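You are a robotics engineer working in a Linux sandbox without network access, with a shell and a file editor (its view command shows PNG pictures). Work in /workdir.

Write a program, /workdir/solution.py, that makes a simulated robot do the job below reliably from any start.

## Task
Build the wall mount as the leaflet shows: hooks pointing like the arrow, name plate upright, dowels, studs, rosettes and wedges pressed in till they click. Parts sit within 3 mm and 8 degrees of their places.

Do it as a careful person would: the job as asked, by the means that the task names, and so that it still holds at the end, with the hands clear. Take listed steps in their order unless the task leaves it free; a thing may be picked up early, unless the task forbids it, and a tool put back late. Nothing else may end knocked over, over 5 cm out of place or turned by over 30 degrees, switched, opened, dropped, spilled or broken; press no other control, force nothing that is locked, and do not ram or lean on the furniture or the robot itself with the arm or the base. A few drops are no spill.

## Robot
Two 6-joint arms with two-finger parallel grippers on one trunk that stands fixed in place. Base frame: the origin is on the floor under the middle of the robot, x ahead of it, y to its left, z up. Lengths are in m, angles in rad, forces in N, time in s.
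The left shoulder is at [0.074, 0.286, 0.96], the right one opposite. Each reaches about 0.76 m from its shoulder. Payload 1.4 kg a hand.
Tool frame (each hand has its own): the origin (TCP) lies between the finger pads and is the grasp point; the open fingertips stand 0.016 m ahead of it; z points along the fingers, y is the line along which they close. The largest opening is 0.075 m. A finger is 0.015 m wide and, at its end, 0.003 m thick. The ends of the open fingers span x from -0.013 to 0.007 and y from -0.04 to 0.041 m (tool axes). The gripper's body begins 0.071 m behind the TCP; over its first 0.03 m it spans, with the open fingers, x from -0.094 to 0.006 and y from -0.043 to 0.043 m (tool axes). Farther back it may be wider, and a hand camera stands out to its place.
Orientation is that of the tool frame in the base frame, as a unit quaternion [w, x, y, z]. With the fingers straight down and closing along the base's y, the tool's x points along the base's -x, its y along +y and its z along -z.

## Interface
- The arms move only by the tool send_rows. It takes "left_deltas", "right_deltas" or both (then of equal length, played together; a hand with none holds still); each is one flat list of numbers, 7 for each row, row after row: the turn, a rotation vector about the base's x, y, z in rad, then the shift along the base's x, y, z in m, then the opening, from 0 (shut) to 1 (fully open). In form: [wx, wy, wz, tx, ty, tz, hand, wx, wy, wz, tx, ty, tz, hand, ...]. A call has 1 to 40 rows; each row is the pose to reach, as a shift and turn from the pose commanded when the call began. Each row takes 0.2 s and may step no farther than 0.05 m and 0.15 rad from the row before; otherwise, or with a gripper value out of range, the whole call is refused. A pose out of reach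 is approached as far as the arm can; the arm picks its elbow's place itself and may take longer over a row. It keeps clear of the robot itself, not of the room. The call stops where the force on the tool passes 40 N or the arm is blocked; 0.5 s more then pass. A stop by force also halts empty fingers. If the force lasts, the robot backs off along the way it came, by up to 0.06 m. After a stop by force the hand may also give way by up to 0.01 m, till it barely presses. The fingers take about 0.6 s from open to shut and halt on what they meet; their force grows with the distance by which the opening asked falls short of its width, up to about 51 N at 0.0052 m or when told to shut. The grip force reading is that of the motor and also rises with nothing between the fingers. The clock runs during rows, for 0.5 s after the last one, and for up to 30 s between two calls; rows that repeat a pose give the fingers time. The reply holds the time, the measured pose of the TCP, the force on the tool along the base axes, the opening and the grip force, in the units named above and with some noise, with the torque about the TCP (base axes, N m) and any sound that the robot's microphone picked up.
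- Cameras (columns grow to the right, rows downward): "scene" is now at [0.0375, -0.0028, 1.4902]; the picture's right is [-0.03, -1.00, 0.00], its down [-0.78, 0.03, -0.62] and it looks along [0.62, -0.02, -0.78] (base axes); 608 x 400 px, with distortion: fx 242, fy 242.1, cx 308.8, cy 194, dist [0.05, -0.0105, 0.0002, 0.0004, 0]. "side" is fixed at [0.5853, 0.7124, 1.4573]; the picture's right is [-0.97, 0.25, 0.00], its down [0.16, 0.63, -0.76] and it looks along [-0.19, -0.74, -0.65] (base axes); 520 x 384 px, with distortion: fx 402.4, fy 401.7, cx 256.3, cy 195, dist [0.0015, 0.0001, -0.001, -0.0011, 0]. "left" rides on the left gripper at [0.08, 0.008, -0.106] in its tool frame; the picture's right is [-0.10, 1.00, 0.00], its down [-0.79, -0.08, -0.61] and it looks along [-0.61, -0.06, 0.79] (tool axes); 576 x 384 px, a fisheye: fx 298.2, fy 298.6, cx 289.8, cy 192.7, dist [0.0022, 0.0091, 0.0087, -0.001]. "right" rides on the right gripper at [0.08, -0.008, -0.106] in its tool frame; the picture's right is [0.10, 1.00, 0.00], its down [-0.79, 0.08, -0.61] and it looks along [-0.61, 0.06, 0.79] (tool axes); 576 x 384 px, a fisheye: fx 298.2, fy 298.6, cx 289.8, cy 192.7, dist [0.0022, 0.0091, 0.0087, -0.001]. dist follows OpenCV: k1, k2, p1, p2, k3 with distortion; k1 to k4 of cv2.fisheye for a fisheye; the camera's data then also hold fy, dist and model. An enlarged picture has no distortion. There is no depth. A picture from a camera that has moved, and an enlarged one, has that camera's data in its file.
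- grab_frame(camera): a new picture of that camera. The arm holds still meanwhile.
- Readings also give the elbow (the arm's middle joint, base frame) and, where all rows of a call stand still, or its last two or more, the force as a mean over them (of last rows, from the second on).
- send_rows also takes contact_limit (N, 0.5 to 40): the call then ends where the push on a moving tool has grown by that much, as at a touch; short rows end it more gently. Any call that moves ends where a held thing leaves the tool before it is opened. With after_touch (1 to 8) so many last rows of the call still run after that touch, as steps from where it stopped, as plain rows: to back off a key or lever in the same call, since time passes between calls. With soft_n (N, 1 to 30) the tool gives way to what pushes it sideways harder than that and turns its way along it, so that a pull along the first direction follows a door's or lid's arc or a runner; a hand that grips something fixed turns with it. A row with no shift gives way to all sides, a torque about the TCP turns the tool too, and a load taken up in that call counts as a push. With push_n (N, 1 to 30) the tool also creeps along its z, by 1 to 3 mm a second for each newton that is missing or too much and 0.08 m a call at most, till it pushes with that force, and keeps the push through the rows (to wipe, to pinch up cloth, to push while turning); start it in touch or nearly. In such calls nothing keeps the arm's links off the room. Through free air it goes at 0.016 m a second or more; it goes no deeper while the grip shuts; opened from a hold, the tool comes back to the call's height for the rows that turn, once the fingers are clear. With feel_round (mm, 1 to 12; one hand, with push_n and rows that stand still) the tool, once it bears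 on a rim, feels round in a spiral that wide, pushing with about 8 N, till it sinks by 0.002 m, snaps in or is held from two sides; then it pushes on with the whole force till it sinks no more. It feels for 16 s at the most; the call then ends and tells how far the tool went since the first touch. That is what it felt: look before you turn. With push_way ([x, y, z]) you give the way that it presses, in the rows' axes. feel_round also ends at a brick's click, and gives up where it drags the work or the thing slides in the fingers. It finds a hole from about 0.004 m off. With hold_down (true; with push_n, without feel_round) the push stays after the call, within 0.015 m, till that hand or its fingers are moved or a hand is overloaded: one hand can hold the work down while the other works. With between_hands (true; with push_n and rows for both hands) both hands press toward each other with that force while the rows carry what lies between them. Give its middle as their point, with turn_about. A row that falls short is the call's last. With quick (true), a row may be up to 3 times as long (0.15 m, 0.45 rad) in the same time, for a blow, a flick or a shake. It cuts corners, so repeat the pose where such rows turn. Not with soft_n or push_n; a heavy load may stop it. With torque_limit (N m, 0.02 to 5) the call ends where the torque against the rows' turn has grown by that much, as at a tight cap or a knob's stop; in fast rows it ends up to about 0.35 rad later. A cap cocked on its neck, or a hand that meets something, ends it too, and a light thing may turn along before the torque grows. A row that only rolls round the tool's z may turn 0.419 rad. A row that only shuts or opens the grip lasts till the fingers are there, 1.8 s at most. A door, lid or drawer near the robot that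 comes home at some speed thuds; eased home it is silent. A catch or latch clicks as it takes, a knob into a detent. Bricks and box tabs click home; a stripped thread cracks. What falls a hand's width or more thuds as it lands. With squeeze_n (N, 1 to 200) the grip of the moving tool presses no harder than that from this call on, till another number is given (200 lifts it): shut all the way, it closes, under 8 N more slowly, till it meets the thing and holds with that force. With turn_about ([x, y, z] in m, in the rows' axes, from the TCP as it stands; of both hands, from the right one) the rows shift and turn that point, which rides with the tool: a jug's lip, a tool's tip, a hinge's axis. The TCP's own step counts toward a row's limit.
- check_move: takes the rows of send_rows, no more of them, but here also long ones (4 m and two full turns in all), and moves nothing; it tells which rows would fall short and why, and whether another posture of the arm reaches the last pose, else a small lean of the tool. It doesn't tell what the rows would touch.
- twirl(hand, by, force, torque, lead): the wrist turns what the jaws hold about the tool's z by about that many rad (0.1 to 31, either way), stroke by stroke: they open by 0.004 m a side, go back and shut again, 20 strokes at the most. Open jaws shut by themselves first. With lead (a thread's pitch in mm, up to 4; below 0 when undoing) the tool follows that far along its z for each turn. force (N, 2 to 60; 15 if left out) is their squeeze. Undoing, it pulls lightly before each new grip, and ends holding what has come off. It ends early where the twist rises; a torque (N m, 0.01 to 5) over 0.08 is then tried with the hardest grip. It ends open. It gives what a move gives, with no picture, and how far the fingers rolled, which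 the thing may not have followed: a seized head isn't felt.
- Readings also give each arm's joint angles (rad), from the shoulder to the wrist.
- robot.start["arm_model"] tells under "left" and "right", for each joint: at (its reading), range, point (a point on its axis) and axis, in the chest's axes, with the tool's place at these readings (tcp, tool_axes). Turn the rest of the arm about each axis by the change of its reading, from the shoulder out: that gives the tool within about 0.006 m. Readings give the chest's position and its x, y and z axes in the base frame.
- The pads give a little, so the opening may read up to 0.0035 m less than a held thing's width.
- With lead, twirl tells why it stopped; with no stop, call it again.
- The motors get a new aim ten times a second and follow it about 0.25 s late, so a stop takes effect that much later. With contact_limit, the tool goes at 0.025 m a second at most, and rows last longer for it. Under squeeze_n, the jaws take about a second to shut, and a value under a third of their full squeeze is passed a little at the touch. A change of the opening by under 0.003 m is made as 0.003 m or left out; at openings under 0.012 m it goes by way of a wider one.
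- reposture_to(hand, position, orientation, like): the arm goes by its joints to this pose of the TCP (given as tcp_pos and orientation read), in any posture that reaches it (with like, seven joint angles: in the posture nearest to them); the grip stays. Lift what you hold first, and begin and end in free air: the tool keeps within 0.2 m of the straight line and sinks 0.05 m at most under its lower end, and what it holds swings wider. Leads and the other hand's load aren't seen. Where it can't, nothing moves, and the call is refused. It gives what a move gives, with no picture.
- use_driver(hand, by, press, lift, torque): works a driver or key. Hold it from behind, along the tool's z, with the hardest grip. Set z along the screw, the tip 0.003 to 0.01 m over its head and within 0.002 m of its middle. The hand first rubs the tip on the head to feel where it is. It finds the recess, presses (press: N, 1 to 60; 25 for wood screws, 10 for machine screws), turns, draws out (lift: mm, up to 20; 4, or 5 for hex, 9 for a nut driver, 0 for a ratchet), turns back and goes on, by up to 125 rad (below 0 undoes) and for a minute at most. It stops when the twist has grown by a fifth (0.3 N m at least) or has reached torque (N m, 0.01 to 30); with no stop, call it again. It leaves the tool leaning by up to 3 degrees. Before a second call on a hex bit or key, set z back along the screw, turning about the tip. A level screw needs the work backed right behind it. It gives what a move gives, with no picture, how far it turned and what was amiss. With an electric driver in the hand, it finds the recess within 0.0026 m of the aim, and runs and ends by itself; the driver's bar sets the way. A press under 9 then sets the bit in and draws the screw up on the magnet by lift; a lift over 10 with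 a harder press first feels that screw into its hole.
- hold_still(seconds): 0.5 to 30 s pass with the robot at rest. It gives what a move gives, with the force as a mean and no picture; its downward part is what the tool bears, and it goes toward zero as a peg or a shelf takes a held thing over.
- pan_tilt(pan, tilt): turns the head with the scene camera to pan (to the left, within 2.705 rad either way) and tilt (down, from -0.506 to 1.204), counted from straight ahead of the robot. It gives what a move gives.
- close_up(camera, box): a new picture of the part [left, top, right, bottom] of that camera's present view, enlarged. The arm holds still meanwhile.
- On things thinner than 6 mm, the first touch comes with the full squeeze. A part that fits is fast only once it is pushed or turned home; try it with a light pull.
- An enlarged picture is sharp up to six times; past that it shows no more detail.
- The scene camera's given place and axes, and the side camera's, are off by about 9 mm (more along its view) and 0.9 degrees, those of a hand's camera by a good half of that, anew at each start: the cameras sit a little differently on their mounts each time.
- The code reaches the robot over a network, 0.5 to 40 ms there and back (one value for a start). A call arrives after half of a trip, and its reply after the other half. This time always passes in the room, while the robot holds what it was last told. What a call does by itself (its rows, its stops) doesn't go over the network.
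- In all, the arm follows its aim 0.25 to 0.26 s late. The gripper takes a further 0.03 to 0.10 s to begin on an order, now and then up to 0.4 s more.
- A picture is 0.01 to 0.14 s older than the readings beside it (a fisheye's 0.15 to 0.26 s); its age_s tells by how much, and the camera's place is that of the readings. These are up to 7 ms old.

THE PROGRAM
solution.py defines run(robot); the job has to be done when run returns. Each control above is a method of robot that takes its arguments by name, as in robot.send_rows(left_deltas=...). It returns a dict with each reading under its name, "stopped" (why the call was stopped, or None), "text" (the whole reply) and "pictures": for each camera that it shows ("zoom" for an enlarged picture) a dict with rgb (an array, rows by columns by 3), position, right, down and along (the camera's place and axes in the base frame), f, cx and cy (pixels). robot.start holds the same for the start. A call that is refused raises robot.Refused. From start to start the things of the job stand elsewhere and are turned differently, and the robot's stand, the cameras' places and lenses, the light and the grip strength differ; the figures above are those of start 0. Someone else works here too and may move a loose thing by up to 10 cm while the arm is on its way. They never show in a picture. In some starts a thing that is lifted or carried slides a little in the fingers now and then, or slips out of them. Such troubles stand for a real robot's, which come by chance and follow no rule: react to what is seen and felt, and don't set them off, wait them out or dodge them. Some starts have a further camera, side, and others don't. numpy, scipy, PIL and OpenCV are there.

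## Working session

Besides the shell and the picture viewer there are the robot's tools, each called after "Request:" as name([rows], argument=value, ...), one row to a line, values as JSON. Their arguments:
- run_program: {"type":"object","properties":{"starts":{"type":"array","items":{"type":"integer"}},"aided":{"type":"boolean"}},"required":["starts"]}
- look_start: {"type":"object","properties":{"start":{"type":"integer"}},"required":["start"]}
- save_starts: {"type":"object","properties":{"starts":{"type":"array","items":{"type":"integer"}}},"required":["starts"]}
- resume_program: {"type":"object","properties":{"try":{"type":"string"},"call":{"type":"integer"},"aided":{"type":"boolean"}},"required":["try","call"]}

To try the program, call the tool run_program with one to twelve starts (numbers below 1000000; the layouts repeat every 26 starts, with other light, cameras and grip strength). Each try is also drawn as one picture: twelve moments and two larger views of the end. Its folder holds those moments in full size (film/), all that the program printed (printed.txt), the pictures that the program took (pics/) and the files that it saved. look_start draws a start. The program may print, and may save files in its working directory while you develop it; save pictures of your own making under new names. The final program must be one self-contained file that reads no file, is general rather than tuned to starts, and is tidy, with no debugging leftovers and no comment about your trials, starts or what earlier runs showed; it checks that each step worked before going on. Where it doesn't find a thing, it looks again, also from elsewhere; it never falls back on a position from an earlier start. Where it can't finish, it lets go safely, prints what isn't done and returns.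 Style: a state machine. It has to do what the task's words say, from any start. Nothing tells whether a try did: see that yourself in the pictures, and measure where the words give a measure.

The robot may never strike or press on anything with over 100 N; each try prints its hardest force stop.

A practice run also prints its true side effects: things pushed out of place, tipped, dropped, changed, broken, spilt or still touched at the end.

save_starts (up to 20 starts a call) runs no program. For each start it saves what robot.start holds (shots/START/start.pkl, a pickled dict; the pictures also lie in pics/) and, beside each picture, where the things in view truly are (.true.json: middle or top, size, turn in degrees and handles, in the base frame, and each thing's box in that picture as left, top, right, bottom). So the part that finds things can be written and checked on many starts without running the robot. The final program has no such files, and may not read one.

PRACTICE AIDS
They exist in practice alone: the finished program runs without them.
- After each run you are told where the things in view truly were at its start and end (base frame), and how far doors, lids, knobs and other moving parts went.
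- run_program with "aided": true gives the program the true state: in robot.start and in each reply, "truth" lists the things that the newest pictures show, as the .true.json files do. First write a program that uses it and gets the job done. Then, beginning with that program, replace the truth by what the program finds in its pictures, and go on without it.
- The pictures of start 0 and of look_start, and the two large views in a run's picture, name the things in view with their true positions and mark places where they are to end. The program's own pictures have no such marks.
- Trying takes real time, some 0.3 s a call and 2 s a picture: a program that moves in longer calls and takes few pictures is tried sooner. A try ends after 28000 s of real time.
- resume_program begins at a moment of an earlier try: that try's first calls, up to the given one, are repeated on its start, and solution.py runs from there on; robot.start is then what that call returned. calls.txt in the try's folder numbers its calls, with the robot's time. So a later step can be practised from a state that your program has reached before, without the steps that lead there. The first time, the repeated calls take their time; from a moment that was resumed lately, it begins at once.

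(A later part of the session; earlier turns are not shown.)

```bash
cd /workdir; cat src/60_rig.py src/62_holding.py src/65_bench.py
```

```text
# ---------------------------------------------------------------- the robot's controls

class Trouble(Exception):
    """A step did not go as planned; the message tells what was seen or felt."""


class Rig:
    """Moves the arms and takes pictures, in the work frame."""

    def __init__(self, robot):
        self.robot = robot
        self.arms = [Arm(hand) for hand in HANDS]
        self.reply = robot.start
        self.head = None
        self.clicked = False
        for arm in self.arms:
            if "left_tcp_pos" not in robot.start: continue  # dev
            arm.take_readings(robot.start)
            arm.commanded = arm.read

    def call(self, control, **arguments):
        self.reply = getattr(self.robot, control)(**arguments)
        for arm in self.arms:
            if arm.hand + "_tcp_pos" in self.reply:
                arm.take_readings(self.reply)
        sounds = " ".join(line for line in self.reply["text"].splitlines() if line.startswith("heard"))
        self.clicked |= "snap" in sounds or "click" in sounds
        trace(control, arguments, self)  # dev
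        return self.reply

    def send(self, arm, poses, opening=None, **options):
        """Runs through commanded poses of the base frame, one a row. Returns why it stopped, or None."""
        arm.opening = arm.opening if opening is None else opening
        for first in range(0, len(poses), 40):
            batch = np.array(poses[first:first + 40])
            steps = difference(batch, arm.commanded)
            rows = np.c_[steps[:, 3:], steps[:, :3], np.full(len(steps), arm.opening)]
            stopped = self.call("send_rows", **{arm.hand + "_deltas": rows.ravel().tolist()}, **options)["stopped"]
            arm.commanded = arm.read if stopped else batch[-1]
            log("     lag", short(difference(batch[-1], arm.read)))  # dev
            if stopped:
                return stopped
        return None

    def follow(self, arm, path, stride=0.04, rest=0, wait=0, **options):
        """Runs through a list of joint readings, in rows of about that length, with still rows before and after."""
        poses, last = [arm.commanded] * wait, arm.linkage.joints(arm.commanded)
        for q in path:
            fine = arm.linkage.chain(np.linspace(last, q, 9))[2]
            far, turn = apart(fine[1:], fine[:-1])
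            count = int(np.ceil(8 * max(far.max() / stride, turn.max() / min(stride * 5, 0.14), 1e-3)))
            poses += list(arm.linkage.chain(np.linspace(last, q, count + 1)[1:])[2])
            last = q
        return self.send(arm, poses + poses[-1:] * rest, **options)

    def glide(self, arm, *poses, stride=0.01, rest=2, **options):
        """Moves the tool through these poses in straight lines. Returns why it stopped, or None."""
        path = [q for A, B in zip((arm.aim, *poses), poses) for q in arm.straight(A, B, stride)]
        return self.follow(arm, path, rest=rest, **options)

    def creep(self, arm, goal, back=None, **options):
        """Eases the tool in to a goal, after backing off from it by that shift. The joints then lag much alike each time."""
        goal = nudged(goal, arm.lag)
        starts = [arm.aim] if back is None else [shifted(goal, back)] * 2
        far = apart(starts[0], goal)[0]
        steps = [between(goal, starts[0], left / far) for left in np.array([8, 5.5, 3.5, 2, 1, 0.4]) * MM if left < far]
        return self.glide(arm, *starts[1:], *starts[1:], *steps, goal, **options)

    def bear(self, arm, goal, force):
        """Takes the tool to a goal, presses straight down there with that force, and eases off again."""
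        path = arm.straight(arm.aim, nudged(goal, arm.lag), 3 * MM)
        shares = (0.2, 0.4, 0.6, 0.75, 0.9, 1, 1, 1, 0.6, 0.2) if force > 8 else (0.5, 1, 1)
        path += [arm.bearing(path[-1], force * share) for share in shares] + arm.straight(goal, goal, 1)
        if self.follow(arm, path, rest=2):
            self.glide(arm, goal)

    def travel(self, arm, goal, relief, load=None, room=0.015, leaving=()):
        """Moves the tool through the leaving poses, then over the relief to the goal; load lists what it holds."""
        gap = round(arm.gap / MM)
        cloud = np.vstack([finger_points(gap, gap)[::3], body_points(gap), *([] if load is None else [load])])
        relief, arm.commanded = relief.grown(8), arm.read
        poses = [arm.aim, *leaving]
        for height in np.arange(0.03, 0.32, 0.01):
            ends = arm.raised(poses[-1], height), arm.raised(goal, height)
            tools = arm.pose_at(np.linspace(*arm.joints_for(np.array(ends)), 50))
            if min(relief.clearance(points).min() for points in (apply(tools, cloud), wrist_points(tools))) > room:
                break
        path = [q for A, B in zip(poses, poses[1:]) for q in arm.straight(A, B, 0.01)]
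        path += arm.straight(poses[-1], ends[0], 0.02) + [arm.joints_for(ends[0]), arm.joints_for(ends[1])]
        arm.offset, arm.lag = np.zeros(6), USUAL_LAG
        path += [path[-1]] + arm.straight(ends[1], goal, 0.02)
        stopped = self.follow(arm, path, rest=2)
        if stopped or apart(arm.tool, goal)[0] > 0.012:
            raise Trouble(f"the {arm.hand} hand did not get through: {stopped or 'it fell short'}")

    def park(self, arm, relief_of):
        if np.abs(arm.q - arm.parked).max() > 0.05:
            self.travel(arm, arm.pose_at(arm.parked), relief_of(), room=0.03)

    def set_gap(self, arm, gap, **options):
        self.send(arm, [arm.commanded] * 2, opening=min(gap / FULL_GAP, 1.0), **options)

    def picture(self, camera, box=None):
        if box is None:
            return View(self.call("grab_frame", camera=camera)["pictures"][camera])
        return View(self.call("close_up", camera=camera, box=[int(v) for v in box])["pictures"]["zoom"])

    def close_up(self, camera, wide, points, least):
        """An enlarged picture of these points of a wide one, no smaller than so many of its pixels."""
        pixels = wide.project(points)
        low, high = pixels.min(0), pixels.max(0)
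        half = np.minimum(np.maximum((high - low) / 2, least / 2), wide.size / 2)
        middle = np.clip((low + high) / 2, half, wide.size - half)
        view = self.picture(camera, np.r_[middle - half, middle + half])
        view.pose = wide.pose
        return view

    def find_tray(self):
        """Sets the work frame by the head camera. Returns whether the tray was found."""
        wide = self.picture("scene")
        wide.pose = inverse(flat_pose(0.52, 0, 0.751)) @ wide.told
        likeness, seen = tray_likeness(wide), wide.pose
        tries = [flat_pose(x, y, 0, yaw) @ seen for x in np.arange(-0.2, 0.2, 0.02)
                 for y in np.arange(-0.24, 0.25, 0.02) for yaw in np.arange(-3, 4) * 5 * DEG]
        wide.pose = max(tries, key=likeness)
        likeness, seen = tray_likeness(wide), wide.pose
        step, _ = search(lambda x: likeness(nudged(seen, x, np.zeros(3))), np.repeat([0.012, 0.02], 3))
        wide.pose = nudged(seen, step, np.zeros(3))
        locate_camera([wide], TRAY, reaches=(4, 2))
        views = [self.close_up("scene", wide, box_corners(MAT[:2], y, [0]), 60) for y in ((-0.42, 0), (0, 0.42))]
        _, weights = locate_camera(views, TRAY, reaches=(8, 4, 2))
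        base = views[0].pose @ inverse(views[0].told)
        wide.pose = base @ wide.told
        self.head = wide
        origin = inverse(base)[:3, 3]
        for arm in self.arms:
            arm.base = inverse(flat_pose(*origin, -yaw_of(base)))
        log("tray", origin, yaw_of(base) / DEG, weights.mean())  # dev
        return weights.mean() > 0.4

    def find_fingers(self, arm):
        """Measures how the hand's camera sits, if the fingers show well enough."""
        views, gaps = [self.picture(arm.hand)], [arm.gap]
        for gap in (0.055, 0.03):
            self.set_gap(arm, gap)
            views.append(self.picture(arm.hand, (190, 125, 390, 258)))
            gaps.append(arm.gap)
        self.set_gap(arm, FULL_GAP)
        for view in views:
            view.pose = inverse(arm.read) @ view.told
        arm.mount, support = find_mount(views, gaps)
        log("mount", arm.hand, difference(arm.mount, inverse(arm.read) @ views[0].told) * 1000, support)  # dev
        arm.mount_known = support > 0.45

    def overview(self):
        """A view straight down on the table, joined from enlarged pictures of the head camera."""
        boxes = [box_corners((-0.24, 0.2), (y - 0.165, y + 0.165), [0]) for y in (-0.39, -0.13, 0.13, 0.39)]
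        views = [self.close_up("scene", self.head, box, 60) for box in boxes]
        wide = self.picture("scene")
        wide.pose = self.head.pose
        return mosaic([wide] + views, (-0.26, 0.3), (-0.62, 0.62))

    def look(self, arm, things=(), held=(), pressing=False):
        """A picture of the hand's camera, placed by the tray in it, or by the readings where the tray doesn't show.

        Things and held list (shape, pose) pairs that may hide the tray, the latter in the tool frame.
        """
        view = self.picture(arm.hand)
        expected = arm.tool @ arm.mount
        carried = [(gripper_shape(round(arm.gap / MM)), np.eye(4)), *held]
        known = arm.calibrated
        for rough in (False, True) if known else (True,):
            view.pose = expected
            if rough:
                likeness = tray_likeness(view, [(s, arm.tool @ T) for s, T in carried])
                spread = np.repeat([0.004, 0.015] if known else [0.012, 0.05], 3)
                view.pose = nudged(expected, search(lambda x: likeness(nudged(expected, x)), spread)[0])
            others = [*things, *((s, view.pose @ inverse(arm.mount) @ T) for s, T in carried)]
            information, weights = locate_camera([view], TRAY, others, (8, 4, 2.5), *((0.003, 0.015) if known else ()))
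            seen = view.pose @ inverse(arm.mount)
            log("look", arm.hand, rough, len(weights), weights.mean(), short(difference(seen, arm.tool)))  # dev
            if len(weights) > 60 and weights.mean() > 0.45 and (not known or apart(seen, arm.tool)[0] < 0.012):
                if not pressing:
                    if np.trace(np.linalg.inv(information + np.eye(6))[:3, :3]) < (0.7 * MM) ** 2:
                        arm.learn(seen)
                    arm.offset = difference(seen, arm.pose_at(arm.q))
                return view
            if len(weights) <= 60:
                break
        view.pose = expected
        return view
# ---------------------------------------------------------------- parts in the fingers

def resting_moves(part):
    """How far a loose part is likely to be from where it was seen."""
    level = any(abs(part.pose[2, :3] @ rest.pose[2, :3]) > 0.995 for rest in part.kind.rests[:2])
    spins = is_round(part.kind) and abs(part.pose[2, 2]) > 0.97
    return likely_moves(2 * MM, (0.3 if level else 1.5) * MM, (1 if level else 4) * DEG, 1e-4 if spins else 5 * DEG)


def pinched(held, grip):
    """Where a part that lies between open fingers at held comes to lie when they shut on it in about that grip."""
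    pad = pose(EZ * 0.01)
    return nudged(inverse(grip), difference(held @ grip @ pad, pad) * (1, 0, 1, 0, 1, 0), pad[:3, 3])


def fit_in_fingers(view, shape, T, tool, others, play):
    """Fits a held part, which can only slide and turn between the pads. Returns its pose and the edges' support."""
    x, y, z = tool[:3, :3].T
    across = unit(np.cross(y, apply(T, shape.middle) - view.eye))
    none = np.zeros(3)
    stiff = [(*y * 0.4 * MM, *none), (*none, *x * 0.4 * DEG), (*none, *z * 0.4 * DEG)]

    def moves(side, depth, turn):
        return np.array([(*across * side, *none), (*np.cross(y, across) * depth, *none), (*none, *y * turn), *stiff])

    U, weights = fit_pose([view], shape, T, moves(0.7 * MM * play, 0.15 * MM * play, 1 * DEG * play), others,
                          (2 * MM, 0.8 * MM))
    far, turn = apart(U, T)
    if weights.mean() > 0.45 and far < 1 * MM and turn < 2 * DEG:
        return U, weights.mean()
    pad = apply(tool, EZ * 0.01)
    tries = [nudged(T, np.r_[across * side * MM, y * angle * DEG], pad) for side in (0, -5, 5) for angle in (0, -10, 10)]
    fits = [fit_pose([view], shape, V, moves(3 * MM, 2 * MM, 5 * DEG), others, (3 * MM, 1.5 * MM, 0.8 * MM)) for V in tries]
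    V, loose = max(fits, key=lambda fit: fit[1].sum() / (len(fit[1]) + 10))
    log("  slid?", short(difference(U, T)), weights.mean(), len(weights), short(difference(V, T)), loose.mean(), len(loose))  # dev
    return (V, loose.mean()) if loose.mean() > weights.mean() + 0.03 else (U, weights.mean())


def fits_mouth(kind, miss, slack):
    """Whether a part that is off by this shift and turn will go into its place."""
    x, y, _, roll, pitch, yaw = np.abs(miss) / slack
    along, across, length = {HOOK: (1.5, 0.4, 12), BATTEN: (0.9, 1.0, 79), PLATE: (0.7, 0.7, 31),
                             WEDGE: (0.7, 1.0, 0)}.get(kind, (0.7, 0.7, 0))
    return x < along * MM and y + length * MM * yaw < across * MM and max(roll, pitch) < 1.5 * DEG
# ---------------------------------------------------------------- the things on the table

class Bench:
    """What is known about the table and the parts on it."""
    FINDING_ORDER = (BATTEN, HOOK, PLATE, WEDGE, ROSETTE, STUD, DOWEL)

    def __init__(self, base, leaflet):
        self.leaflet = [(LEAFLET, leaflet)]
        self.ground = BARE_TRAY.plus(self.leaflet)
        self.ground.fill(apply(base, box_corners((-0.2, 0.172), (-0.44, 0.44), [0])), 0.125)
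        self.ground.fill(box_corners((-1, 1), (-1, -0.66), [0]), 1)
        self.parts, self.failures = [], []

    def things(self, without=None):
        return shapes_of(part for part in self.parts if part is not without)

    def relief(self, without=None):
        return self.ground.plus(self.things(without))

    def surroundings(self, part):
        return Surroundings(self.relief(part), self.failures)

    def loose(self, kind=None):
        return [part for part in self.parts if part.place is None and kind in (None, part.kind)]

    def missing(self, kind):
        return kind.count - sum(part.kind is kind for part in self.parts)

    def open_places(self):
        """The empty places of the first step that has any."""
        taken = [part.place for part in self.parts]
        return next(filter(None, ([place for place in stage if place not in taken] for stage in STAGES)), [])

    def take_stock(self, view, covers=()):
        """Checks the loose parts against a view straight down, and looks for those that are missing."""
        finder = Finder(view, [part for part in self.parts if part.place], [*self.leaflet, *covers])
        for part in sorted(self.loose(), key=lambda part: np.linalg.norm(part.middle - view.eye)):
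            merit = finder.confirm(part)
            if merit is None or merit > 0.3:
                finder.accept(part)
            if merit is None or merit < 0.5: log("confirm", part.kind.name, part.middle / MM, merit)  # dev
        self.parts = finder.parts
        known = len(self.parts)  # dev
        for kind in self.FINDING_ORDER:
            if self.missing(kind):
                finder.find(kind, self.missing(kind))
        for part in self.parts[known:]: log("found", part.kind.name, part.merit, (part.middle / MM).round(1), part.pose[:3, 2].round(2), yaw_of(part.pose) / DEG)  # dev
        if len(self.parts) != known or known < 19: snap("stock", view, self.things(), 1)  # dev

    def guide_of(self, place):
        """The part through which a part goes into this place, or None."""
        guides = [part for part in self.parts if part.place and part.kind is place.guide]
        return min(guides, key=lambda part: apart(part.pose, place.pose)[0], default=None)

    def play_at(self, place):
        """The shift and turn by which a place goes along with its guide."""
        guide = self.guide_of(place)
        if guide is None:
            return np.zeros(6)
        step = difference(guide.pose @ inverse(guide.place.pose) @ place.pose, place.pose)
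        return step * (1, 1, 0, 0, 0, 1) * (0.4 if place.kind is STUD else 1)

    def next_transfer(self, places, arms):
        """The best next move of a part toward these places; None if there is none."""
        best = None
        for most, enough in ((1, 2.1), (4, 3.6)):
            for part in self.loose(places[0].kind):
                transfer = plan_transfer(part, places, arms, self.surroundings(part), most)
                if transfer and (best is None or transfer.cost < best.cost):
                    best = transfer
                if best and best.cost < enough:
                    return best
            if best and best.cost < 3.6:
                break
        return best
```

```bash
cd /workdir; cat src/70_job.py; cat lg crop.py lib.py build.py | head -120
```

```text
# ---------------------------------------------------------------- the job

State = enum.Enum("State", "PREPARE CALIBRATE SURVEY SEARCH PLAN APPROACH GRASP CARRY ALIGN ENTER PUSH RELEASE CHECK "
                           "PRESS RECOVER INSPECT FINISH")
# Tool poses of the left hand from which its camera sees the tray: place, yaw and tilt in degrees.
CALIBRATION_POSES = [((-0.1, 0.1, 0.17), 0, 35), ((-0.08, 0.12, 0.15), -80, 10), ((-0.12, 0, 0.16), -30, 20),
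                     ((-0.1, 0.25, 0.15), 60, 15), ((-0.05, 0.3, 0.14), 0, 30)]
SEARCH_POSES = [((-0.02, 0.1, 0.2), 0, 0), ((0, 0.36, 0.2), 0, 0), ((0.1, 0.3, 0.2), 0, 15),
                ((-0.1, 0.2, 0.2), -80, 0), ((-0.1, 0.45, 0.2), 60, 0)]
MOST_TROUBLES = 40


class Job:
    """The state machine. Each state is a method that returns the next state; a Trouble leads to RECOVER."""

    def __init__(self, robot):
        self.rig = Rig(robot)
        self.troubles = (Trouble, robot.Refused)
        self.bench = None
        self.arm = self.part = self.transfer = self.target = self.held = None
        self.counts = Counter()

    def run(self):
        state = State.PREPARE
        state = resumed(self, state)  # dev
        while state:
            log("==", state.name, self.part and self.part.kind.name, "%.0f s, cpu %.0f, %d MB" % (time.time() - STARTED, time.process_time(), __import__("resource").getrusage(0).ru_maxrss / 1000))  # dev
            checkpoint(self, state)  # dev
            try:
                state = getattr(self, state.name.lower())()
            except self.troubles as trouble:
                print(f"{state.name.lower()}: {trouble}")
                log("TROUBLE", state.name, trouble)  # dev
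                self.counts["troubles"] += 1
                worn_out = self.counts["troubles"] > MOST_TROUBLES + 5 or self.bench is None
                state = None if state is State.FINISH else State.FINISH if worn_out else State.RECOVER

    # ------------------------------------------------------------ looking

    def look(self, pressing=False):
        held = [] if self.held is None else [(self.part.kind.shape, self.held)]
        return self.rig.look(self.arm, self.bench.things(self.part if held else None), held, pressing)

    def tool_in(self, view):
        return view.pose @ inverse(self.arm.mount)

    def hiding(self, view, part):
        """What may hide a part in a view of the hand's camera."""
        near = [other for other in self.bench.parts if other is not part
                and np.linalg.norm(other.middle - view.eye) < np.linalg.norm(part.middle - view.eye) + 0.1]
        return [(gripper_shape(round(self.arm.gap / MM)), self.tool_in(view)), (TRAY, np.eye(4)), *shapes_of(near)]

    def refit(self, part, views, moves, reaches=(4 * MM, 1.5 * MM, 0.8 * MM)):
        """Fits a part that stands by itself to these views. Returns whether they bear it out."""
        others = self.hiding(views[-1], part)
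        T, weights = fit_pose(views, part.kind.shape, part.pose, moves, others, reaches)
        log("refit", part.kind.name, short(difference(T, part.pose)), len(weights), weights.mean(), "at", (T[:3, 3] / MM).round(1))  # dev
        snap("refit", views[-1], [(part.kind.shape, T)], others=others)  # dev
        seen = len(weights) > 12 and weights.mean() > 0.25
        if seen:
            part.pose = T
        return seen

    def look_at_held(self, pressing=False, closely=False):
        """Finds the part in the fingers anew and sets its pose. Returns the view."""
        if abs(self.arm.gap + 1.5 * MM - self.transfer.width) > 3 * MM:
            raise Trouble(f"the fingers are {self.arm.gap / MM:.1f} mm apart, which is not the part's width")
        view, shape = self.look(pressing), self.part.kind.shape
        tool = self.tool_in(view)
        T = self.part.pose = tool @ self.held
        close = view if shape.size > 0.1 or not closely else self.rig.close_up(
            self.arm.hand, view, apply(T, shape.middle + (shape.corners - shape.middle) * 1.5), 64)
        others = self.hiding(view, self.part)
        U, support = fit_in_fingers(close, shape, T, tool, others, 1.0 if closely else 0.3)
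        log("held", short(difference(inverse(tool) @ U, self.held)), support, "at", (U[:3, 3] / MM).round(1), "axis", (U[:2, 2] / DEG).round(1))  # dev
        snap("held", close, [(shape, U)], others=others)  # dev
        if support < 0.25:
            raise Trouble(f"the {self.part.kind.name} does not show in the fingers as it should")
        self.part.pose, self.held = U, inverse(tool) @ U
        return view

    def lookouts(self, arm, poses):
        """Takes the arm to each of these poses in turn, and yields its camera's view."""
        self.take(arm)
        arm.opening, relief = 1.0, self.bench.relief()
        for (x, y, z), yaw, tilt in poses:
            T = tool_pose((x, y * arm.side, z), yaw * DEG * arm.side, tilt * DEG)
            self.rig.travel(arm, arm.within_reach(T), relief)
            if not arm.mount_known:
                self.rig.find_fingers(arm)
            if arm.mount_known:
                yield self.look()

    def take(self, arm):
        """Makes this the working arm, with the other one out of its way."""
        self.arm = arm
        for other in self.rig.arms:
            if other is not arm:
                self.rig.park(other, self.bench.relief)

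    def take_stock(self, view, around, reach):
        """Takes stock of the parts within that distance of a point, by a view of the hand's camera."""
        flat = mosaic([view], *(around[:2, None] + (-reach, reach)), grain=0.5 * MM)
        self.bench.take_stock(flat, self.hiding_hand(view))

    def hiding_hand(self, view):
        return [(gripper_shape(round(self.arm.gap / MM)), self.tool_in(view))]

    # ------------------------------------------------------------ states

    def prepare(self):
        for arm in self.rig.arms:
            self.rig.follow(arm, [arm.parked])
        for pan, tilt in ((0.0, 1.0), (0.1, 0.9), (-0.1, 1.1)):
            self.rig.call("pan_tilt", pan=pan, tilt=tilt)
            if self.rig.find_tray():
                self.bench = Bench(self.rig.arms[0].base, find_leaflet(self.rig.head))
                return State.SURVEY
        raise Trouble("the tray is not to be seen")

    def survey(self):
        self.part = None
        self.take(None)
        self.bench.take_stock(self.rig.overview())
        return State.PLAN if all(arm.calibrated for arm in self.rig.arms) else State.CALIBRATE

    def calibrate(self):
        for arm in self.rig.arms:
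            for _ in self.lookouts(arm, CALIBRATION_POSES * 2):
                if arm.calibrated:
                    break
            if not arm.calibrated:
                raise Trouble(f"the {arm.hand} hand's camera does not find the tray or the fingers")
        return State.PLAN

    def search(self):
        kind = self.bench.open_places()[0].kind
        for arm in self.rig.arms:
            for view in self.lookouts(arm, SEARCH_POSES):
                self.take_stock(view, arm.tool[:3, 3], 0.25)
                if self.bench.loose(kind):
                    return State.PLAN
        self.counts["searches"] += 1
        print(f"search: no loose {kind.name} is to be seen")
        return State.SURVEY if self.counts["searches"] < 2 else State.FINISH

    def plan(self):
        if self.counts["troubles"] > MOST_TROUBLES:
            return State.FINISH
        self.part = next((part for part in self.bench.parts if part.place and not part.home), None)
        if self.part:
            return State.PRESS
        places = self.bench.open_places()
        if not places:
            return State.INSPECT
        if not self.bench.loose(places[0].kind):
            return State.SEARCH
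        self.transfer = self.bench.next_transfer(places, self.rig.arms)
        if self.transfer is None:
            print(f"plan: no hand can bring a {places[0].kind.name} to its place")
            return State.FINISH
        self.part, self.target = self.transfer.part, self.transfer.target
        self.part.pose = self.transfer.source.pose
        log("plan", self.transfer.arm.hand, self.transfer.cost, "width", self.transfer.width / MM, *[(lean(s.tool), s.play / MM, (s.pose[:3, 3] / MM).round(1)) for s in (self.transfer.source, self.target)], "grip", (inverse(self.part.pose) @ self.transfer.source.tool)[:3, 3] / MM)  # dev
        return State.APPROACH

    def approach(self):
        """Comes down to the part in two steps, and finds it anew at each."""
        arm, part, source = self.transfer.arm, self.part, self.transfer.source
        self.take(arm)
        behind = inverse(source.pose) @ source.tool @ pose(-EZ * self.transfer.retreat)
        arm.opening = min((self.transfer.width + 2 * source.play) / FULL_GAP, 1.0)
        T = part.pose @ behind
        self.rig.travel(arm, arm.raised(T, T[2, 3] + 0.05), self.bench.relief())
        views = [self.look()]
        if not self.refit(part, views, resting_moves(part)):
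            self.bench.parts.remove(part)
            self.take_stock(views[0], part.middle, 0.16)
            self.counts["troubles"] += 1
            print(f"approach: the {part.kind.name} is not where it was seen")
            return State.SURVEY
        far, turn = apart(part.pose, source.pose)
        if far > 4 * MM or turn > 8 * DEG:
            self.counts["troubles"] += 0.25
            return State.PLAN
        if self.rig.glide(arm, part.pose @ behind, contact_limit=20):
            raise Trouble("the hand met something above the part")
        if not self.refit(part, views + [self.look()], resting_moves(part), (2 * MM, 0.8 * MM)):
            raise Trouble(f"the {part.kind.name} is no longer where it was seen")
        return State.GRASP

    def grasp(self):
        arm, part = self.arm, self.part
        grip = inverse(self.transfer.source.pose) @ self.transfer.source.tool
        goal = part.pose @ grip
        for attempt in range(3):
            if self.rig.creep(arm, goal, -goal[:3, 2] * 7 * MM if attempt else None, contact_limit=15):
                raise Trouble(f"the fingers met something beside the {part.kind.name}")
            self.look()
            miss = apart(arm.tool, goal)[0]
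            log("miss", short(difference(arm.tool, goal)))  # dev
            if miss < 1.4 * MM:
                break
            arm.lag = np.clip(difference(arm.aim, arm.tool), -3 * MM, 3 * MM)
        if miss > 3 * MM:
            raise Trouble(f"the fingers stay {miss / MM:.0f} mm short of their place on the {part.kind.name}")
        self.held = pinched(inverse(arm.tool) @ part.pose, grip)
        self.rig.set_gap(arm, 0)
        self.look_at_held(pressing=True, closely=True)
        return State.CARRY

    def goal(self):
        """The pose in which the held part is to be let go."""
        place = self.target.place
        return nudged(self.target.pose, self.bench.play_at(place)) if place else self.target.pose

    def over_mouth(self, height):
        """The held part's pose at that height over the one in which it begins to enter."""
        goal, place = self.goal(), self.target.place
        if place:
            return shifted(goal, place.mouth(height)[:3, 3] - self.target.pose[:3, 3])
        depth = -self.bench.relief(self.part).grown(2).clearance(apply(goal, self.part.kind.shape.skin))
        return shifted(goal, EZ * (max(depth, 0) + height))

    def carry(self):
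        arm = self.arm
        load = apply(self.held, self.part.kind.shape.skin)
        self.rig.travel(arm, self.over_mouth(14 * MM) @ inverse(self.held), self.bench.relief(self.part),
                        load[::len(load) // 300 + 1], leaving=[arm.raised(arm.tool, arm.tool[2, 3] + 0.022)])
        self.counts["entries"] = 0
        return State.ALIGN

    def align(self):
        """Brings the part down to just over its mouth, steering by the camera."""
        arm, place = self.arm, self.target.place
        guide = place and self.bench.guide_of(place)
        sideways = np.cross(EZ, unit(arm.tool[:3, 3] - arm.shoulder))
        back = EZ * 8 * MM + sideways * np.copysign(3 * MM, -sideways[0])
        for attempt in range(7):
            view = self.look_at_held(closely=attempt == 0)
            far, turn = apart(self.target.pose @ inverse(self.held), self.target.tool)
            if far > 3.5 * MM or turn > 4 * DEG:
                return self.choose_release(self.bench.open_places() if place else [])
            if guide and not self.refit(guide, [view], likely_moves(0.5 * MM, 1e-5, 1e-4, 0.4 * DEG), (2 * MM, 0.8 * MM)):
                raise Trouble(f"the {guide.kind.name} does not show in its place")
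            goal = self.over_mouth(2.5 * MM)
            miss = difference(self.part.pose, goal)
            log("miss", short(miss))  # dev
            if attempt == 6 or attempt and fits_mouth(self.part.kind, miss, (0.85 + 0.15 * attempt) * (1 if place else 2)):
                break
            if attempt:
                arm.lag = arm.lag + 0.8 * (difference(arm.aim, arm.tool) - arm.lag)
            self.rig.creep(arm, goal @ inverse(self.held), back, contact_limit=15)
        arm.lag = difference(arm.aim, arm.tool)
        self.rig.clicked = False
        return State.ENTER

    def choose_release(self, places):
        """Plans anew where to let go of the part as it now lies in the fingers."""
        self.target = plan_release(self.transfer, self.held, places, self.bench.surroundings(self.part))
        self.counts["troubles"] += 0.25
        if self.target is None:
            raise Trouble(f"there is no room to put the {self.part.kind.name} down as it is held")
        log("release at", self.target.pose[:3, 3] / MM, lean(self.target.tool), bool(self.target.place))  # dev
        return State.CARRY

    def enter(self):
        """Lowers the part a little way into its mouth, and looks whether it went in."""
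        arm, mouth = self.arm, self.over_mouth(0)
        depth = min(mouth[2, 3] - self.goal()[2, 3], 6 * MM)
        if depth < 3 * MM:
            return State.PUSH
        drops = np.linspace(0, self.part.pose[2, 3] - mouth[2, 3] + depth, 8)[1:]
        steps = [shifted(arm.aim, -EZ * drop) for drop in drops]
        if self.counts["entries"]:
            steps += [shifted(steps[-1], 3 * MM * np.array([np.sin(a) * 0.7, np.cos(a), 0])) for a in np.arange(9) * np.pi / 4]
            steps.append(steps[len(drops) - 1])
        self.rig.glide(arm, *steps, contact_limit=14)
        self.look_at_held(pressing=True)
        if self.part.pose[2, 3] < mouth[2, 3] - 1.5 * MM:
            return State.PUSH
        self.rig.glide(arm, self.over_mouth(10 * MM) @ inverse(self.held))
        self.counts["entries"] += 1
        log("BLOCKED")  # dev
        if self.counts["entries"] > 4:
            raise Trouble(f"the {self.part.kind.name} does not go in")
        return State.ALIGN

    def push(self):
        """Takes the part all the way down, harder each time until it clicks."""
        place, goal = self.target.place, self.goal()
        clicks = place and place.clicks and goal[2, 3] < place.pose[2, 3] + MM
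        self.press_down(goal @ inverse(self.held), clicks)
        self.look_at_held(pressing=True)
        if self.part.pose[2, 3] > (self.over_mouth(0)[2, 3] - 3 * MM if clicks else goal[2, 3] + 4 * MM):
            raise Trouble(f"the {self.part.kind.name} stops short")
        return State.RELEASE

    def press_down(self, tool, clicks):
        for force in (17, 25, 33) if clicks else (2,):
            self.rig.bear(self.arm, tool, force)
            if self.rig.clicked:
                break

    def release(self):
        self.let_go(self.target.play)
        self.part.place = self.target.place
        if self.part.place:
            self.part.pose = self.part.place.nearest(self.part.pose)
        return State.CHECK

    def let_go(self, play):
        """Opens the fingers and draws them back from the part."""
        self.held = None
        self.rig.glide(self.arm, self.arm.tool @ pose(-EZ * self.transfer.retreat), wait=2,
                       opening=min((self.transfer.width + 2 * play) / FULL_GAP, 1.0))

    def check(self):
        """Looks how the part has come to rest."""
        part, place = self.part, self.part.place
        moves = likely_moves(0.7 * MM, 2 * MM, 2 * DEG, 2 * DEG) if place else resting_moves(part)
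        if not self.refit(part, [self.look()], moves) and not (place and self.rig.clicked):
            print(f"check: the {part.kind.name} is not where it was let go")
            self.bench.parts.remove(part)
            self.counts["troubles"] += 1
        elif place and not place.takes(part.pose):
            print(f"check: the {part.kind.name} is off its place")
            part.place = None
            self.counts["troubles"] += 1
        elif place:
            proud = part.pose[2, 3] - place.pose[2, 3]
            part.home = proud < 2 * MM and (self.rig.clicked or not place.clicks or self.counts[place] >= 2)
            log("placed", part.kind.name, short(difference(part.pose, place.pose)), "home", part.home, "clicked", self.rig.clicked)  # dev
            if not part.home:
                return State.PLAN
        return State.SURVEY

    def press(self):
        """Presses a part home with a fingertip."""
        part, place = self.part, self.part.place
        self.counts[place] += 1
        found = plan_press(part, self.rig.arms, self.bench.surroundings(part)) if self.counts[place] < 6 else None
        if found is None:
            print(f"press: the {part.kind.name} cannot be pressed home")
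            return State.FINISH
        arm, gap, down = found
        log("press", arm.hand, lean(down), down[:3, 3] / MM)  # dev
        self.take(arm)
        proud = max(part.pose[2, 3] - place.pose[2, 3], 0)
        self.rig.travel(arm, shifted(down, EZ * (proud + 0.03)), self.bench.relief())
        self.rig.set_gap(arm, gap)
        goal = shifted(down, EZ * (proud + 3 * MM))
        self.look()
        for _ in range(3):
            self.rig.creep(arm, goal, EZ * 8 * MM, contact_limit=15)
            self.look()
            arm.lag = difference(arm.aim, arm.tool)
            log("miss", short(difference(arm.tool, goal)))  # dev
            if np.linalg.norm((arm.tool - goal)[:2, 3]) < 0.8 * MM:
                break
        self.rig.clicked = False
        self.press_down(down, True)
        self.look(pressing=True)  # dev
        self.rig.glide(arm, shifted(down, EZ * (proud + 0.03)))
        part.pose = shifted(part.pose, -EZ * proud * self.rig.clicked)
        return State.CHECK

    def recover(self):
        """Puts down what the hand holds, or else takes the hand away."""
        arm = self.arm
        if self.transfer and self.part is self.transfer.part:
            self.bench.failures.append(arm.tool)
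        if self.held is not None:
            self.counts["recoveries"] += 1
            if abs(arm.gap + 1.5 * MM - self.transfer.width) < 3 * MM and self.counts["recoveries"] < 3:
                return self.choose_release([])
            self.let_go(4 * MM)
        self.counts["recoveries"] = 0
        return State.SURVEY

    def inspect(self):
        """Looks the whole wall mount over with each hand's camera."""
        for arm in self.rig.arms:  # dev
            for view in self.lookouts(arm, [((-0.02, 0.06, 0.15), 0, 10)]):  # dev
                for part in self.bench.parts:  # dev
                    self.refit(part, [view], likely_moves(0.7 * MM, 2 * MM, 2 * DEG, 2 * DEG))  # dev
                    log("   final", part.kind.name, short(difference(part.pose, part.place.pose)))  # dev
        return State.FINISH

    def finish(self):
        if self.held is not None:
            self.let_go(4 * MM)
        parts = self.bench.parts if self.bench else []
        left = Counter(place.kind.name for place in PLACES if not any(p.place is place and p.home for p in parts))
        print("Not done: " + ", ".join(f"{count} x {name}" for name, count in left.items()) if left else "Done.")
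        if self.bench:
            self.take(None)
        return None


def run(robot):
    Job(robot).run()
#!/bin/bash
# lg RUN [awk range]: the log without the call lines
d=$(ls -d /workdir/runs/${1}* | tail -1); grep -v -E "^  #[0-9]+ (grab_frame|close_up)|^     lag|^look|^    [a-z]+ \[" $d/log.txt | { if [ -z "$A" ]; then grep -v -E "^  #[0-9]+ t.*gap [0-9./-]+$"; else cat; fi; } | awk "${2:-1}" | cut -c1-${W:-200}
# crop.py RUN tag [from to] : montage of dbg overlays, cropped around the overlay points
import sys,glob,cv2,numpy as np
run,tag=sys.argv[1:3];a,b=(int(v) for v in sys.argv[3:5]) if len(sys.argv)>3 else (0,99999)
step=int(sys.argv[5]) if len(sys.argv)>5 else 1;S=int(sys.argv[6]) if len(sys.argv)>6 else 300
fs=[f for f in sorted(glob.glob(f'/workdir/runs/{run}/dbg/*{tag}*.jpg')) if a<=int(f.split('/')[-1][:4])<=b][::step][:24];ims=[]
for f in fs:
    im=cv2.imread(f);i=im.astype(int);m=(i[...,1]-np.maximum(i[...,0],i[...,2]))>70;y,x=np.nonzero(m)
    if len(x)>3:
        c=np.array([x.min()+x.max(),y.min()+y.max()])/2;h=max(np.ptp(x),np.ptp(y))*.7+10
    else: c=np.array(im.shape[1::-1])/2;h=c.max()
    k=S/2/h;im=cv2.warpAffine(im,np.array([[k,0,S/2-k*c[0]],[0,k,S/2-k*c[1]]]),(S,S),flags=cv2.INTER_AREA if k<1 else cv2.INTER_CUBIC)
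    cv2.putText(im,f.split('/')[-1][:-4],(3,12),0,.45,(0,0,255),1);ims.append(im)
n=min(len(ims),1200//S);ims+=[ims[0]*0]*(-len(ims)%n)
cv2.imwrite('/workdir/v/a.png',np.vstack([np.hstack(ims[k:k+n]) for k in range(0,len(ims),n)]))
import glob as _g
for _f in sorted(_g.glob('/workdir/src/*.py')): exec(compile(open(_f).read(),_f,'exec'))
import pickle,json,glob,time,sys
np.set_printoptions(precision=4,suppress=True,linewidth=200)
def loadpic(f):
    p=json.load(open(f[:-4]+'.json')); p={k:(np.array(v) if isinstance(v,list) else v) for k,v in p.items()}
    p['rgb']=cv2.imread(f)[:,:,::-1].copy(); return p
def overlay(view,items,scale=2,others=(),gamma=0.8):
    im=cv2.resize((255*(view.rgb/255.)**gamma).astype('u1'),None,fx=scale,fy=scale,interpolation=cv2.INTER_CUBIC)
    for k,(s,T) in enumerate(items):
        o=outline(view,s,T,[x for j,x in enumerate(items) if j!=k]+list(others))
        for u in view.project(o.points):
            cv2.circle(im,(int((u[0]+.5)*scale*16-8),int((u[1]+.5)*scale*16-8)),12,(255,0,0) if k==0 else (0,255,0),-1,cv2.LINE_AA,4)
    return im
def show(ims,out='v/a.png',cols=2):
    h=max(i.shape[0] for i in ims);w=max(i.shape[1] for i in ims);M=np.zeros((h*((len(ims)+cols-1)//cols),w*cols,3),'u1')
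    for k,i in enumerate(ims): M[(k//cols)*h:(k//cols)*h+i.shape[0],(k%cols)*w:(k%cols)*w+i.shape[1]]=i if i.ndim==3 else i[...,None]
    cv2.imwrite('/workdir/'+out,M[:,:,::-1])
def kept(run):
    L=pickle.load(open(f'/workdir/runs/{run}/keep.pkl','rb'))
    for k in L:
        v=View.__new__(View);v.__dict__.update(k['state']);v.blurs={};k['view']=v
    return L
def asview(d):
    v=View.__new__(View);v.__dict__.update(d);v.blurs={};return v
def mosaics():
    return {s:{**d,'m':asview(d['m']),'wide':asview(d['wide'])} for s,d in pickle.load(open('/workdir/v/mos.pkl','rb')).items()}
import glob,sys,re
def text(dev=True):
    t='\n\n'.join(open(f).read().rstrip('\n')+'\n' for f in sorted(glob.glob('/workdir/src/*.py')) if dev or '_dev' not in f)
    if not dev: t='\n'.join(l for l in t.split('\n') if not l.endswith('# dev'))
    return t
if __name__=='__main__':
    final='--final' in sys.argv
    t=text(not final)
    for f in sys.argv[1:]:
        if f[0]!='-': t+='\n\n'+open(f).read()
    compile(t,'solution.py','exec')
    open('/workdir/solution.py','w').write(t)
```

View /workdir/start0/pics/000_scene.png

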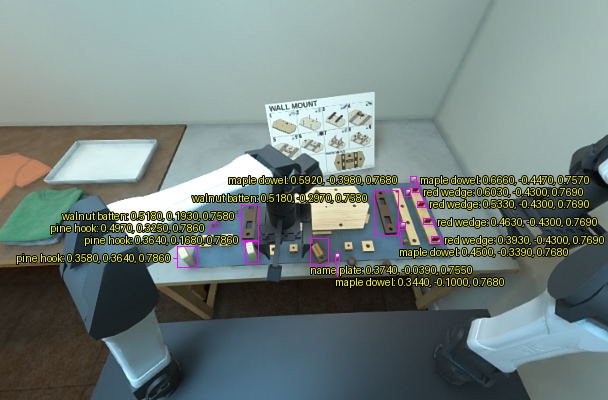

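```bash
cd /workdir; ls runs | tail -8; ls runs/012_start15 runs/012_start15/film; A=1 W=190 ./lg 012_start15 '/== PLAN/{n++} n>=8 && n<=8' | head -90
```

```text
008_start11
009_start11
010_start19
011_start11
011_start19
012_start11
012_start15
012_start19
runs/012_start15:
calls.txt
dbg
film
film.png
fits.pkl
log.txt
pics
printed.txt
solution.py
states.pkl

runs/012_start15/film:
00_0s.png
01_36s.png
02_81s.png
03_106s.png
04_148s.png
05_213s.png
06_284s.png
07_377s.png
08_491s.png
09_529s.png
10_593s.png
11_671s.png
== PLAN None 457 s, cpu 44, 436 MB
route plate 1.412 [(np.int64(1), [0.0, 0.0, 19.0], 1.0)]
plan right 1.412 width 32.0 ('+10/6', 4.5, array([-156.1,   47.3,    0.2])) ('+10/90', 7.0, array([ 0.,  0., 19.])) grip [ 0.    -6.724 20.418]
== APPROACH plate 458 s, cpu 44, 436 MB
  #240 t362 right 27  at [-166.7   48.3   88.9] F [0.0, -1.1, 0.1] gap 41.1/0
refit plate [-0.0 -0.4 0.1 | 0.2 0.4 0.0] 238 0.709 at [-156.1   46.9    0.3]
  #242 t366 right 7 {'contact_limit': 20} at [-164.9   47.3   40.6] F [-1.7, 1.0, 0.6] gap 41.1/0
refit plate [0.2 -0.0 -0.2 | -0.1 -0.2 0.0] 476 0.646 at [-155.9   46.9    0.1]
== GRASP plate 465 s, cpu 45, 436 MB
  #244 t368 right 9 {'contact_limit': 15} at [-161.5   48.1   23.8] F [-0.4, -0.4, -0.4] gap 41.1/0
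miss [1.7 0.1 0.4 | 0.2 -0.1 -0.0]
  #246 t371 right 10 {'contact_limit': 15} at [-162.6   48.    23.2] F [-1.0, -0.2, 0.0] gap 41.1/0
miss [1.2 -0.5 -0.0 | 0.2 -0.1 -0.0]
  #248 t372 right 2  at [-162.    47.9   23. ] F [-1.0, -0.9, 0.1] gap 30.7/57
held [-0.4 -0.1 -0.1 | 0.3 -0.4 0.1] 0.624 at [-155.6   46.7    0.1] axis [0.3 0.2]
== CARRY plate 472 s, cpu 45, 436 MB
  #251 t377 right 22  at [-0.7 -6.5 53.3] F [-1.8, -1.4, 0.0] gap 30.7/56
== ALIGN plate 477 s, cpu 45, 436 MB
held [-0.1 0.1 0.2 | 0.1 0.0 -0.0] 0.589 at [-2.  -2.8 30.6] axis [0.1 0.3]
miss [-2.0 -2.8 9.1 | -0.3 0.1 0.2]
  #254 t380 right 11 {'contact_limit': 15} at [-0.2 -4.6 41.2] F [-0.7, -0.6, 0.3] gap 30.7/57
held [0.1 -0.0 0.1 | -0.0 0.2 -0.1] 0.673 at [-0.4  0.  19.4] axis [-0.   0.3]
miss [-0.4 0.0 -2.1 | -0.3 -0.0 0.3]
== ENTER plate 483 s, cpu 46, 436 MB
== PUSH plate 483 s, cpu 46, 436 MB
  #256 t382 right 7  at [-0.1 -5.5 40.2] F [1.9, 1.5, 2.6] gap 30.7/57
held [-0.0 0.0 -0.0 | -0.0 0.1 -0.0] 0.66 at [-0.2  0.1 19.1] axis [-0.2 -0. ]
== RELEASE plate 488 s, cpu 46, 436 MB
  #258 t384 right 6  at [-0.7 -7.5 53.1] F [-0.1, -0.1, -0.2] gap 45.8/0
== CHECK plate 490 s, cpu 46, 436 MB
refit plate [-0.1 0.0 -0.2 | -0.4 0.8 -0.1] 222 0.696 at [-0.3  0.2 18.8]
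placed plate [-0.3 0.2 -0.2 | -0.4 0.5 0.1] home True clicked False
== SURVEY plate 491 s, cpu 46, 436 MB
  #260 t391 right 28  at [-284.3 -461.5  281.7] F [-0.2, -0.5, 1.5] gap 45.8/0
```

```bash
cd /workdir; A=1 W=170 ./lg 012_start15 '/== PLAN/{n++} n==9' | head -70; python3 crop.py 012_start15 "" 266 330 1 240
```

```text
== PLAN None 499 s, cpu 48, 436 MB
route stud 1.906 [(np.int64(0), [0.0, 31.0, 10.0], 1.0)]
plan left 1.906 width 14.0 ('+20/45', 7.0, array([-189.1,  169. ,    0. ])) ('+20/-0', 7.0, array([ 0., 31., 10.])) grip [-0.986  0.    37.943]
== APPROACH stud 500 s, cpu 48, 436 MB
  #266 t397 left 17  at [-194.   162.2  108.9] F [-0.7, -1.3, 1.6] gap 28.1/0
refit stud [0.2 0.1 -0.0 | -0.1 -0.0 0.0] 88 0.619 at [-188.9  169.1   -0. ]
  #268 t400 left 7 {'contact_limit': 20} at [-193.9  165.1   58.8] F [-0.6, -0.4, 0.6] gap 28.1/0
refit stud [-0.0 -0.0 -0.0 | -0.2 0.3 -0.0] 181 0.58 at [-188.9  169.1   -0.1]
== GRASP stud 507 s, cpu 49, 436 MB
  #270 t403 left 10 {'contact_limit': 15} at [-190.3  169.6   38.1] F [0.5, -0.4, 0.9] gap 28.1/0
miss [-1.7 1.3 -0.5 | 0.3 -0.2 0.1]
  #272 t406 left 10 {'contact_limit': 15} at [-188.1  168.5   37.7] F [-1.4, -0.7, 0.4] gap 28.1/0
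miss [0.8 -0.0 -0.4 | 0.0 -0.3 0.1]
  #274 t407 left 2  at [-187.9  167.3   37.8] F [0.3, 0.5, 0.1] gap 12.5/56
  slid? [-0.0 0.3 0.3 | 0.2 0.2 -0.0] 0.344 69 [3.3 2.9 -1.7 | 2.3 -1.9 0.0] 0.521 59
held [-3.6 -0.2 3.1 | -0.3 -3.0 0.1] 0.521 at [-184.7  170.7   -1.8] axis [-1.6 -1.4]
== CARRY stud 516 s, cpu 49, 436 MB
  #277 t412 left 17  at [-3.6 32.7 82.4] F [-0.2, -0.3, -0.6] gap 12.5/57
== ALIGN stud 520 s, cpu 49, 436 MB
held [-0.1 0.2 -0.0 | -0.4 -0.1 0.1] 0.533 at [ 0.6 34.9 42.9] axis [-0.5 -1.1]
refit plate [-0.0 0.2 -0.0 | 0.0 -0.0 -0.4] 218 0.678 at [-0.3  0.4 18.8]
miss [0.7 3.7 12.4 | 1.1 -0.5 0.2]
  #280 t415 left 11 {'contact_limit': 15} at [-5.2 31.2 67.4] F [0.4, -0.9, 0.4] gap 12.5/58
held [0.0 0.1 0.0 | -0.2 0.0 0.1] 0.563 at [-2.7 31.5 27. ] axis [ 0.2 -0.7]
refit plate [-0.0 0.0 -0.0 | 0.0 -0.0 -0.1] 198 0.624 at [-0.3  0.4 18.8]
miss [-2.7 0.3 -3.5 | 0.7 0.2 -0.3]
  #282 t418 left 12 {'contact_limit': 15} at [-2.4 30.8 72. ] F [0.2, -0.2, 0.2] gap 12.5/57
held [0.0 -0.1 0.0 | -0.1 0.0 0.0] 0.616 at [ 0.5 30.5 32.4] axis [-0.  -0.2]
refit plate [0.0 0.0 -0.0 | 0.0 -0.0 -0.0] 216 0.654 at [-0.3  0.4 18.8]
miss [0.6 -0.7 1.9 | 0.2 -0.0 -0.1]
== ENTER stud 529 s, cpu 50, 436 MB
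  #284 t420 left 9 {'contact_limit': 14} at [-2.7 30.9 64.6] F [-1.4, 0.4, 4.7] gap 12.5/57
held [-0.0 0.0 -0.0 | -0.0 0.0 0.0] 0.703 at [ 0.5 30.6 25.7] axis [ 0.1 -0.2]
== PUSH stud 534 s, cpu 50, 436 MB
  #286 t424 left 18  at [-2.7 30.7 62.1] F [-2.1, 1.8, 17.1] gap 12.5/57
  #287 t426 left 14  at [-2.3 30.6 62.5] F [-1.1, -0.2, 15.6] gap 12.5/57 stops so far: 1, the hardest at 42 N stopped in row 8 (left hand): the force on the tool passed 
  #288 t428 left 4  at [-0.8 31.1 55.4] F [0.0, 0.6, 2.2] gap 12.5/57 stops so far: 2, the hardest at 42 N stopped in row 4 (left hand): the force on the tool passed its 
  #289 t432 left 16  at [-0.6 32.1 54.8] F [0.0, 0.7, 6.8] gap 12.5/57 stops so far: 3, the hardest at 42 N stopped in row 10 (left hand): the force on the tool passed it
  #290 t433 left 3  at [-1.5 31.2 53.9] F [-0.2, -0.8, 12.0] gap 12.5/57 stops so far: 3, the hardest at 42 N
held [-0.4 -0.0 -0.3 | -0.0 0.2 -0.0] 0.496 at [ 4.1 31.7 16.3] axis [-0.7  0.7]
== RELEASE stud 564 s, cpu 50, 436 MB
  #292 t436 left 7  at [-13.1  35.5  67.4] F [2.0, -1.3, -1.0] gap 28.3/0 stops so far: 3, the hardest at 42 N
== CHECK stud 567 s, cpu 50, 436 MB
refit stud [-0.3 -0.2 1.7 | 0.3 1.5 -0.0] 72 0.457 at [ 3.8 31.5 18.1]
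== SURVEY stud 568 s, cpu 51, 436 MB
  #294 t442 left 26  at [-288.4  472.1  280.4] F [0.0, 0.5, -1.0] gap 28.3/0 stops so far: 3, the hardest at 42 N
confirm stud [ 4.051 31.617 33.075] 0.323
```

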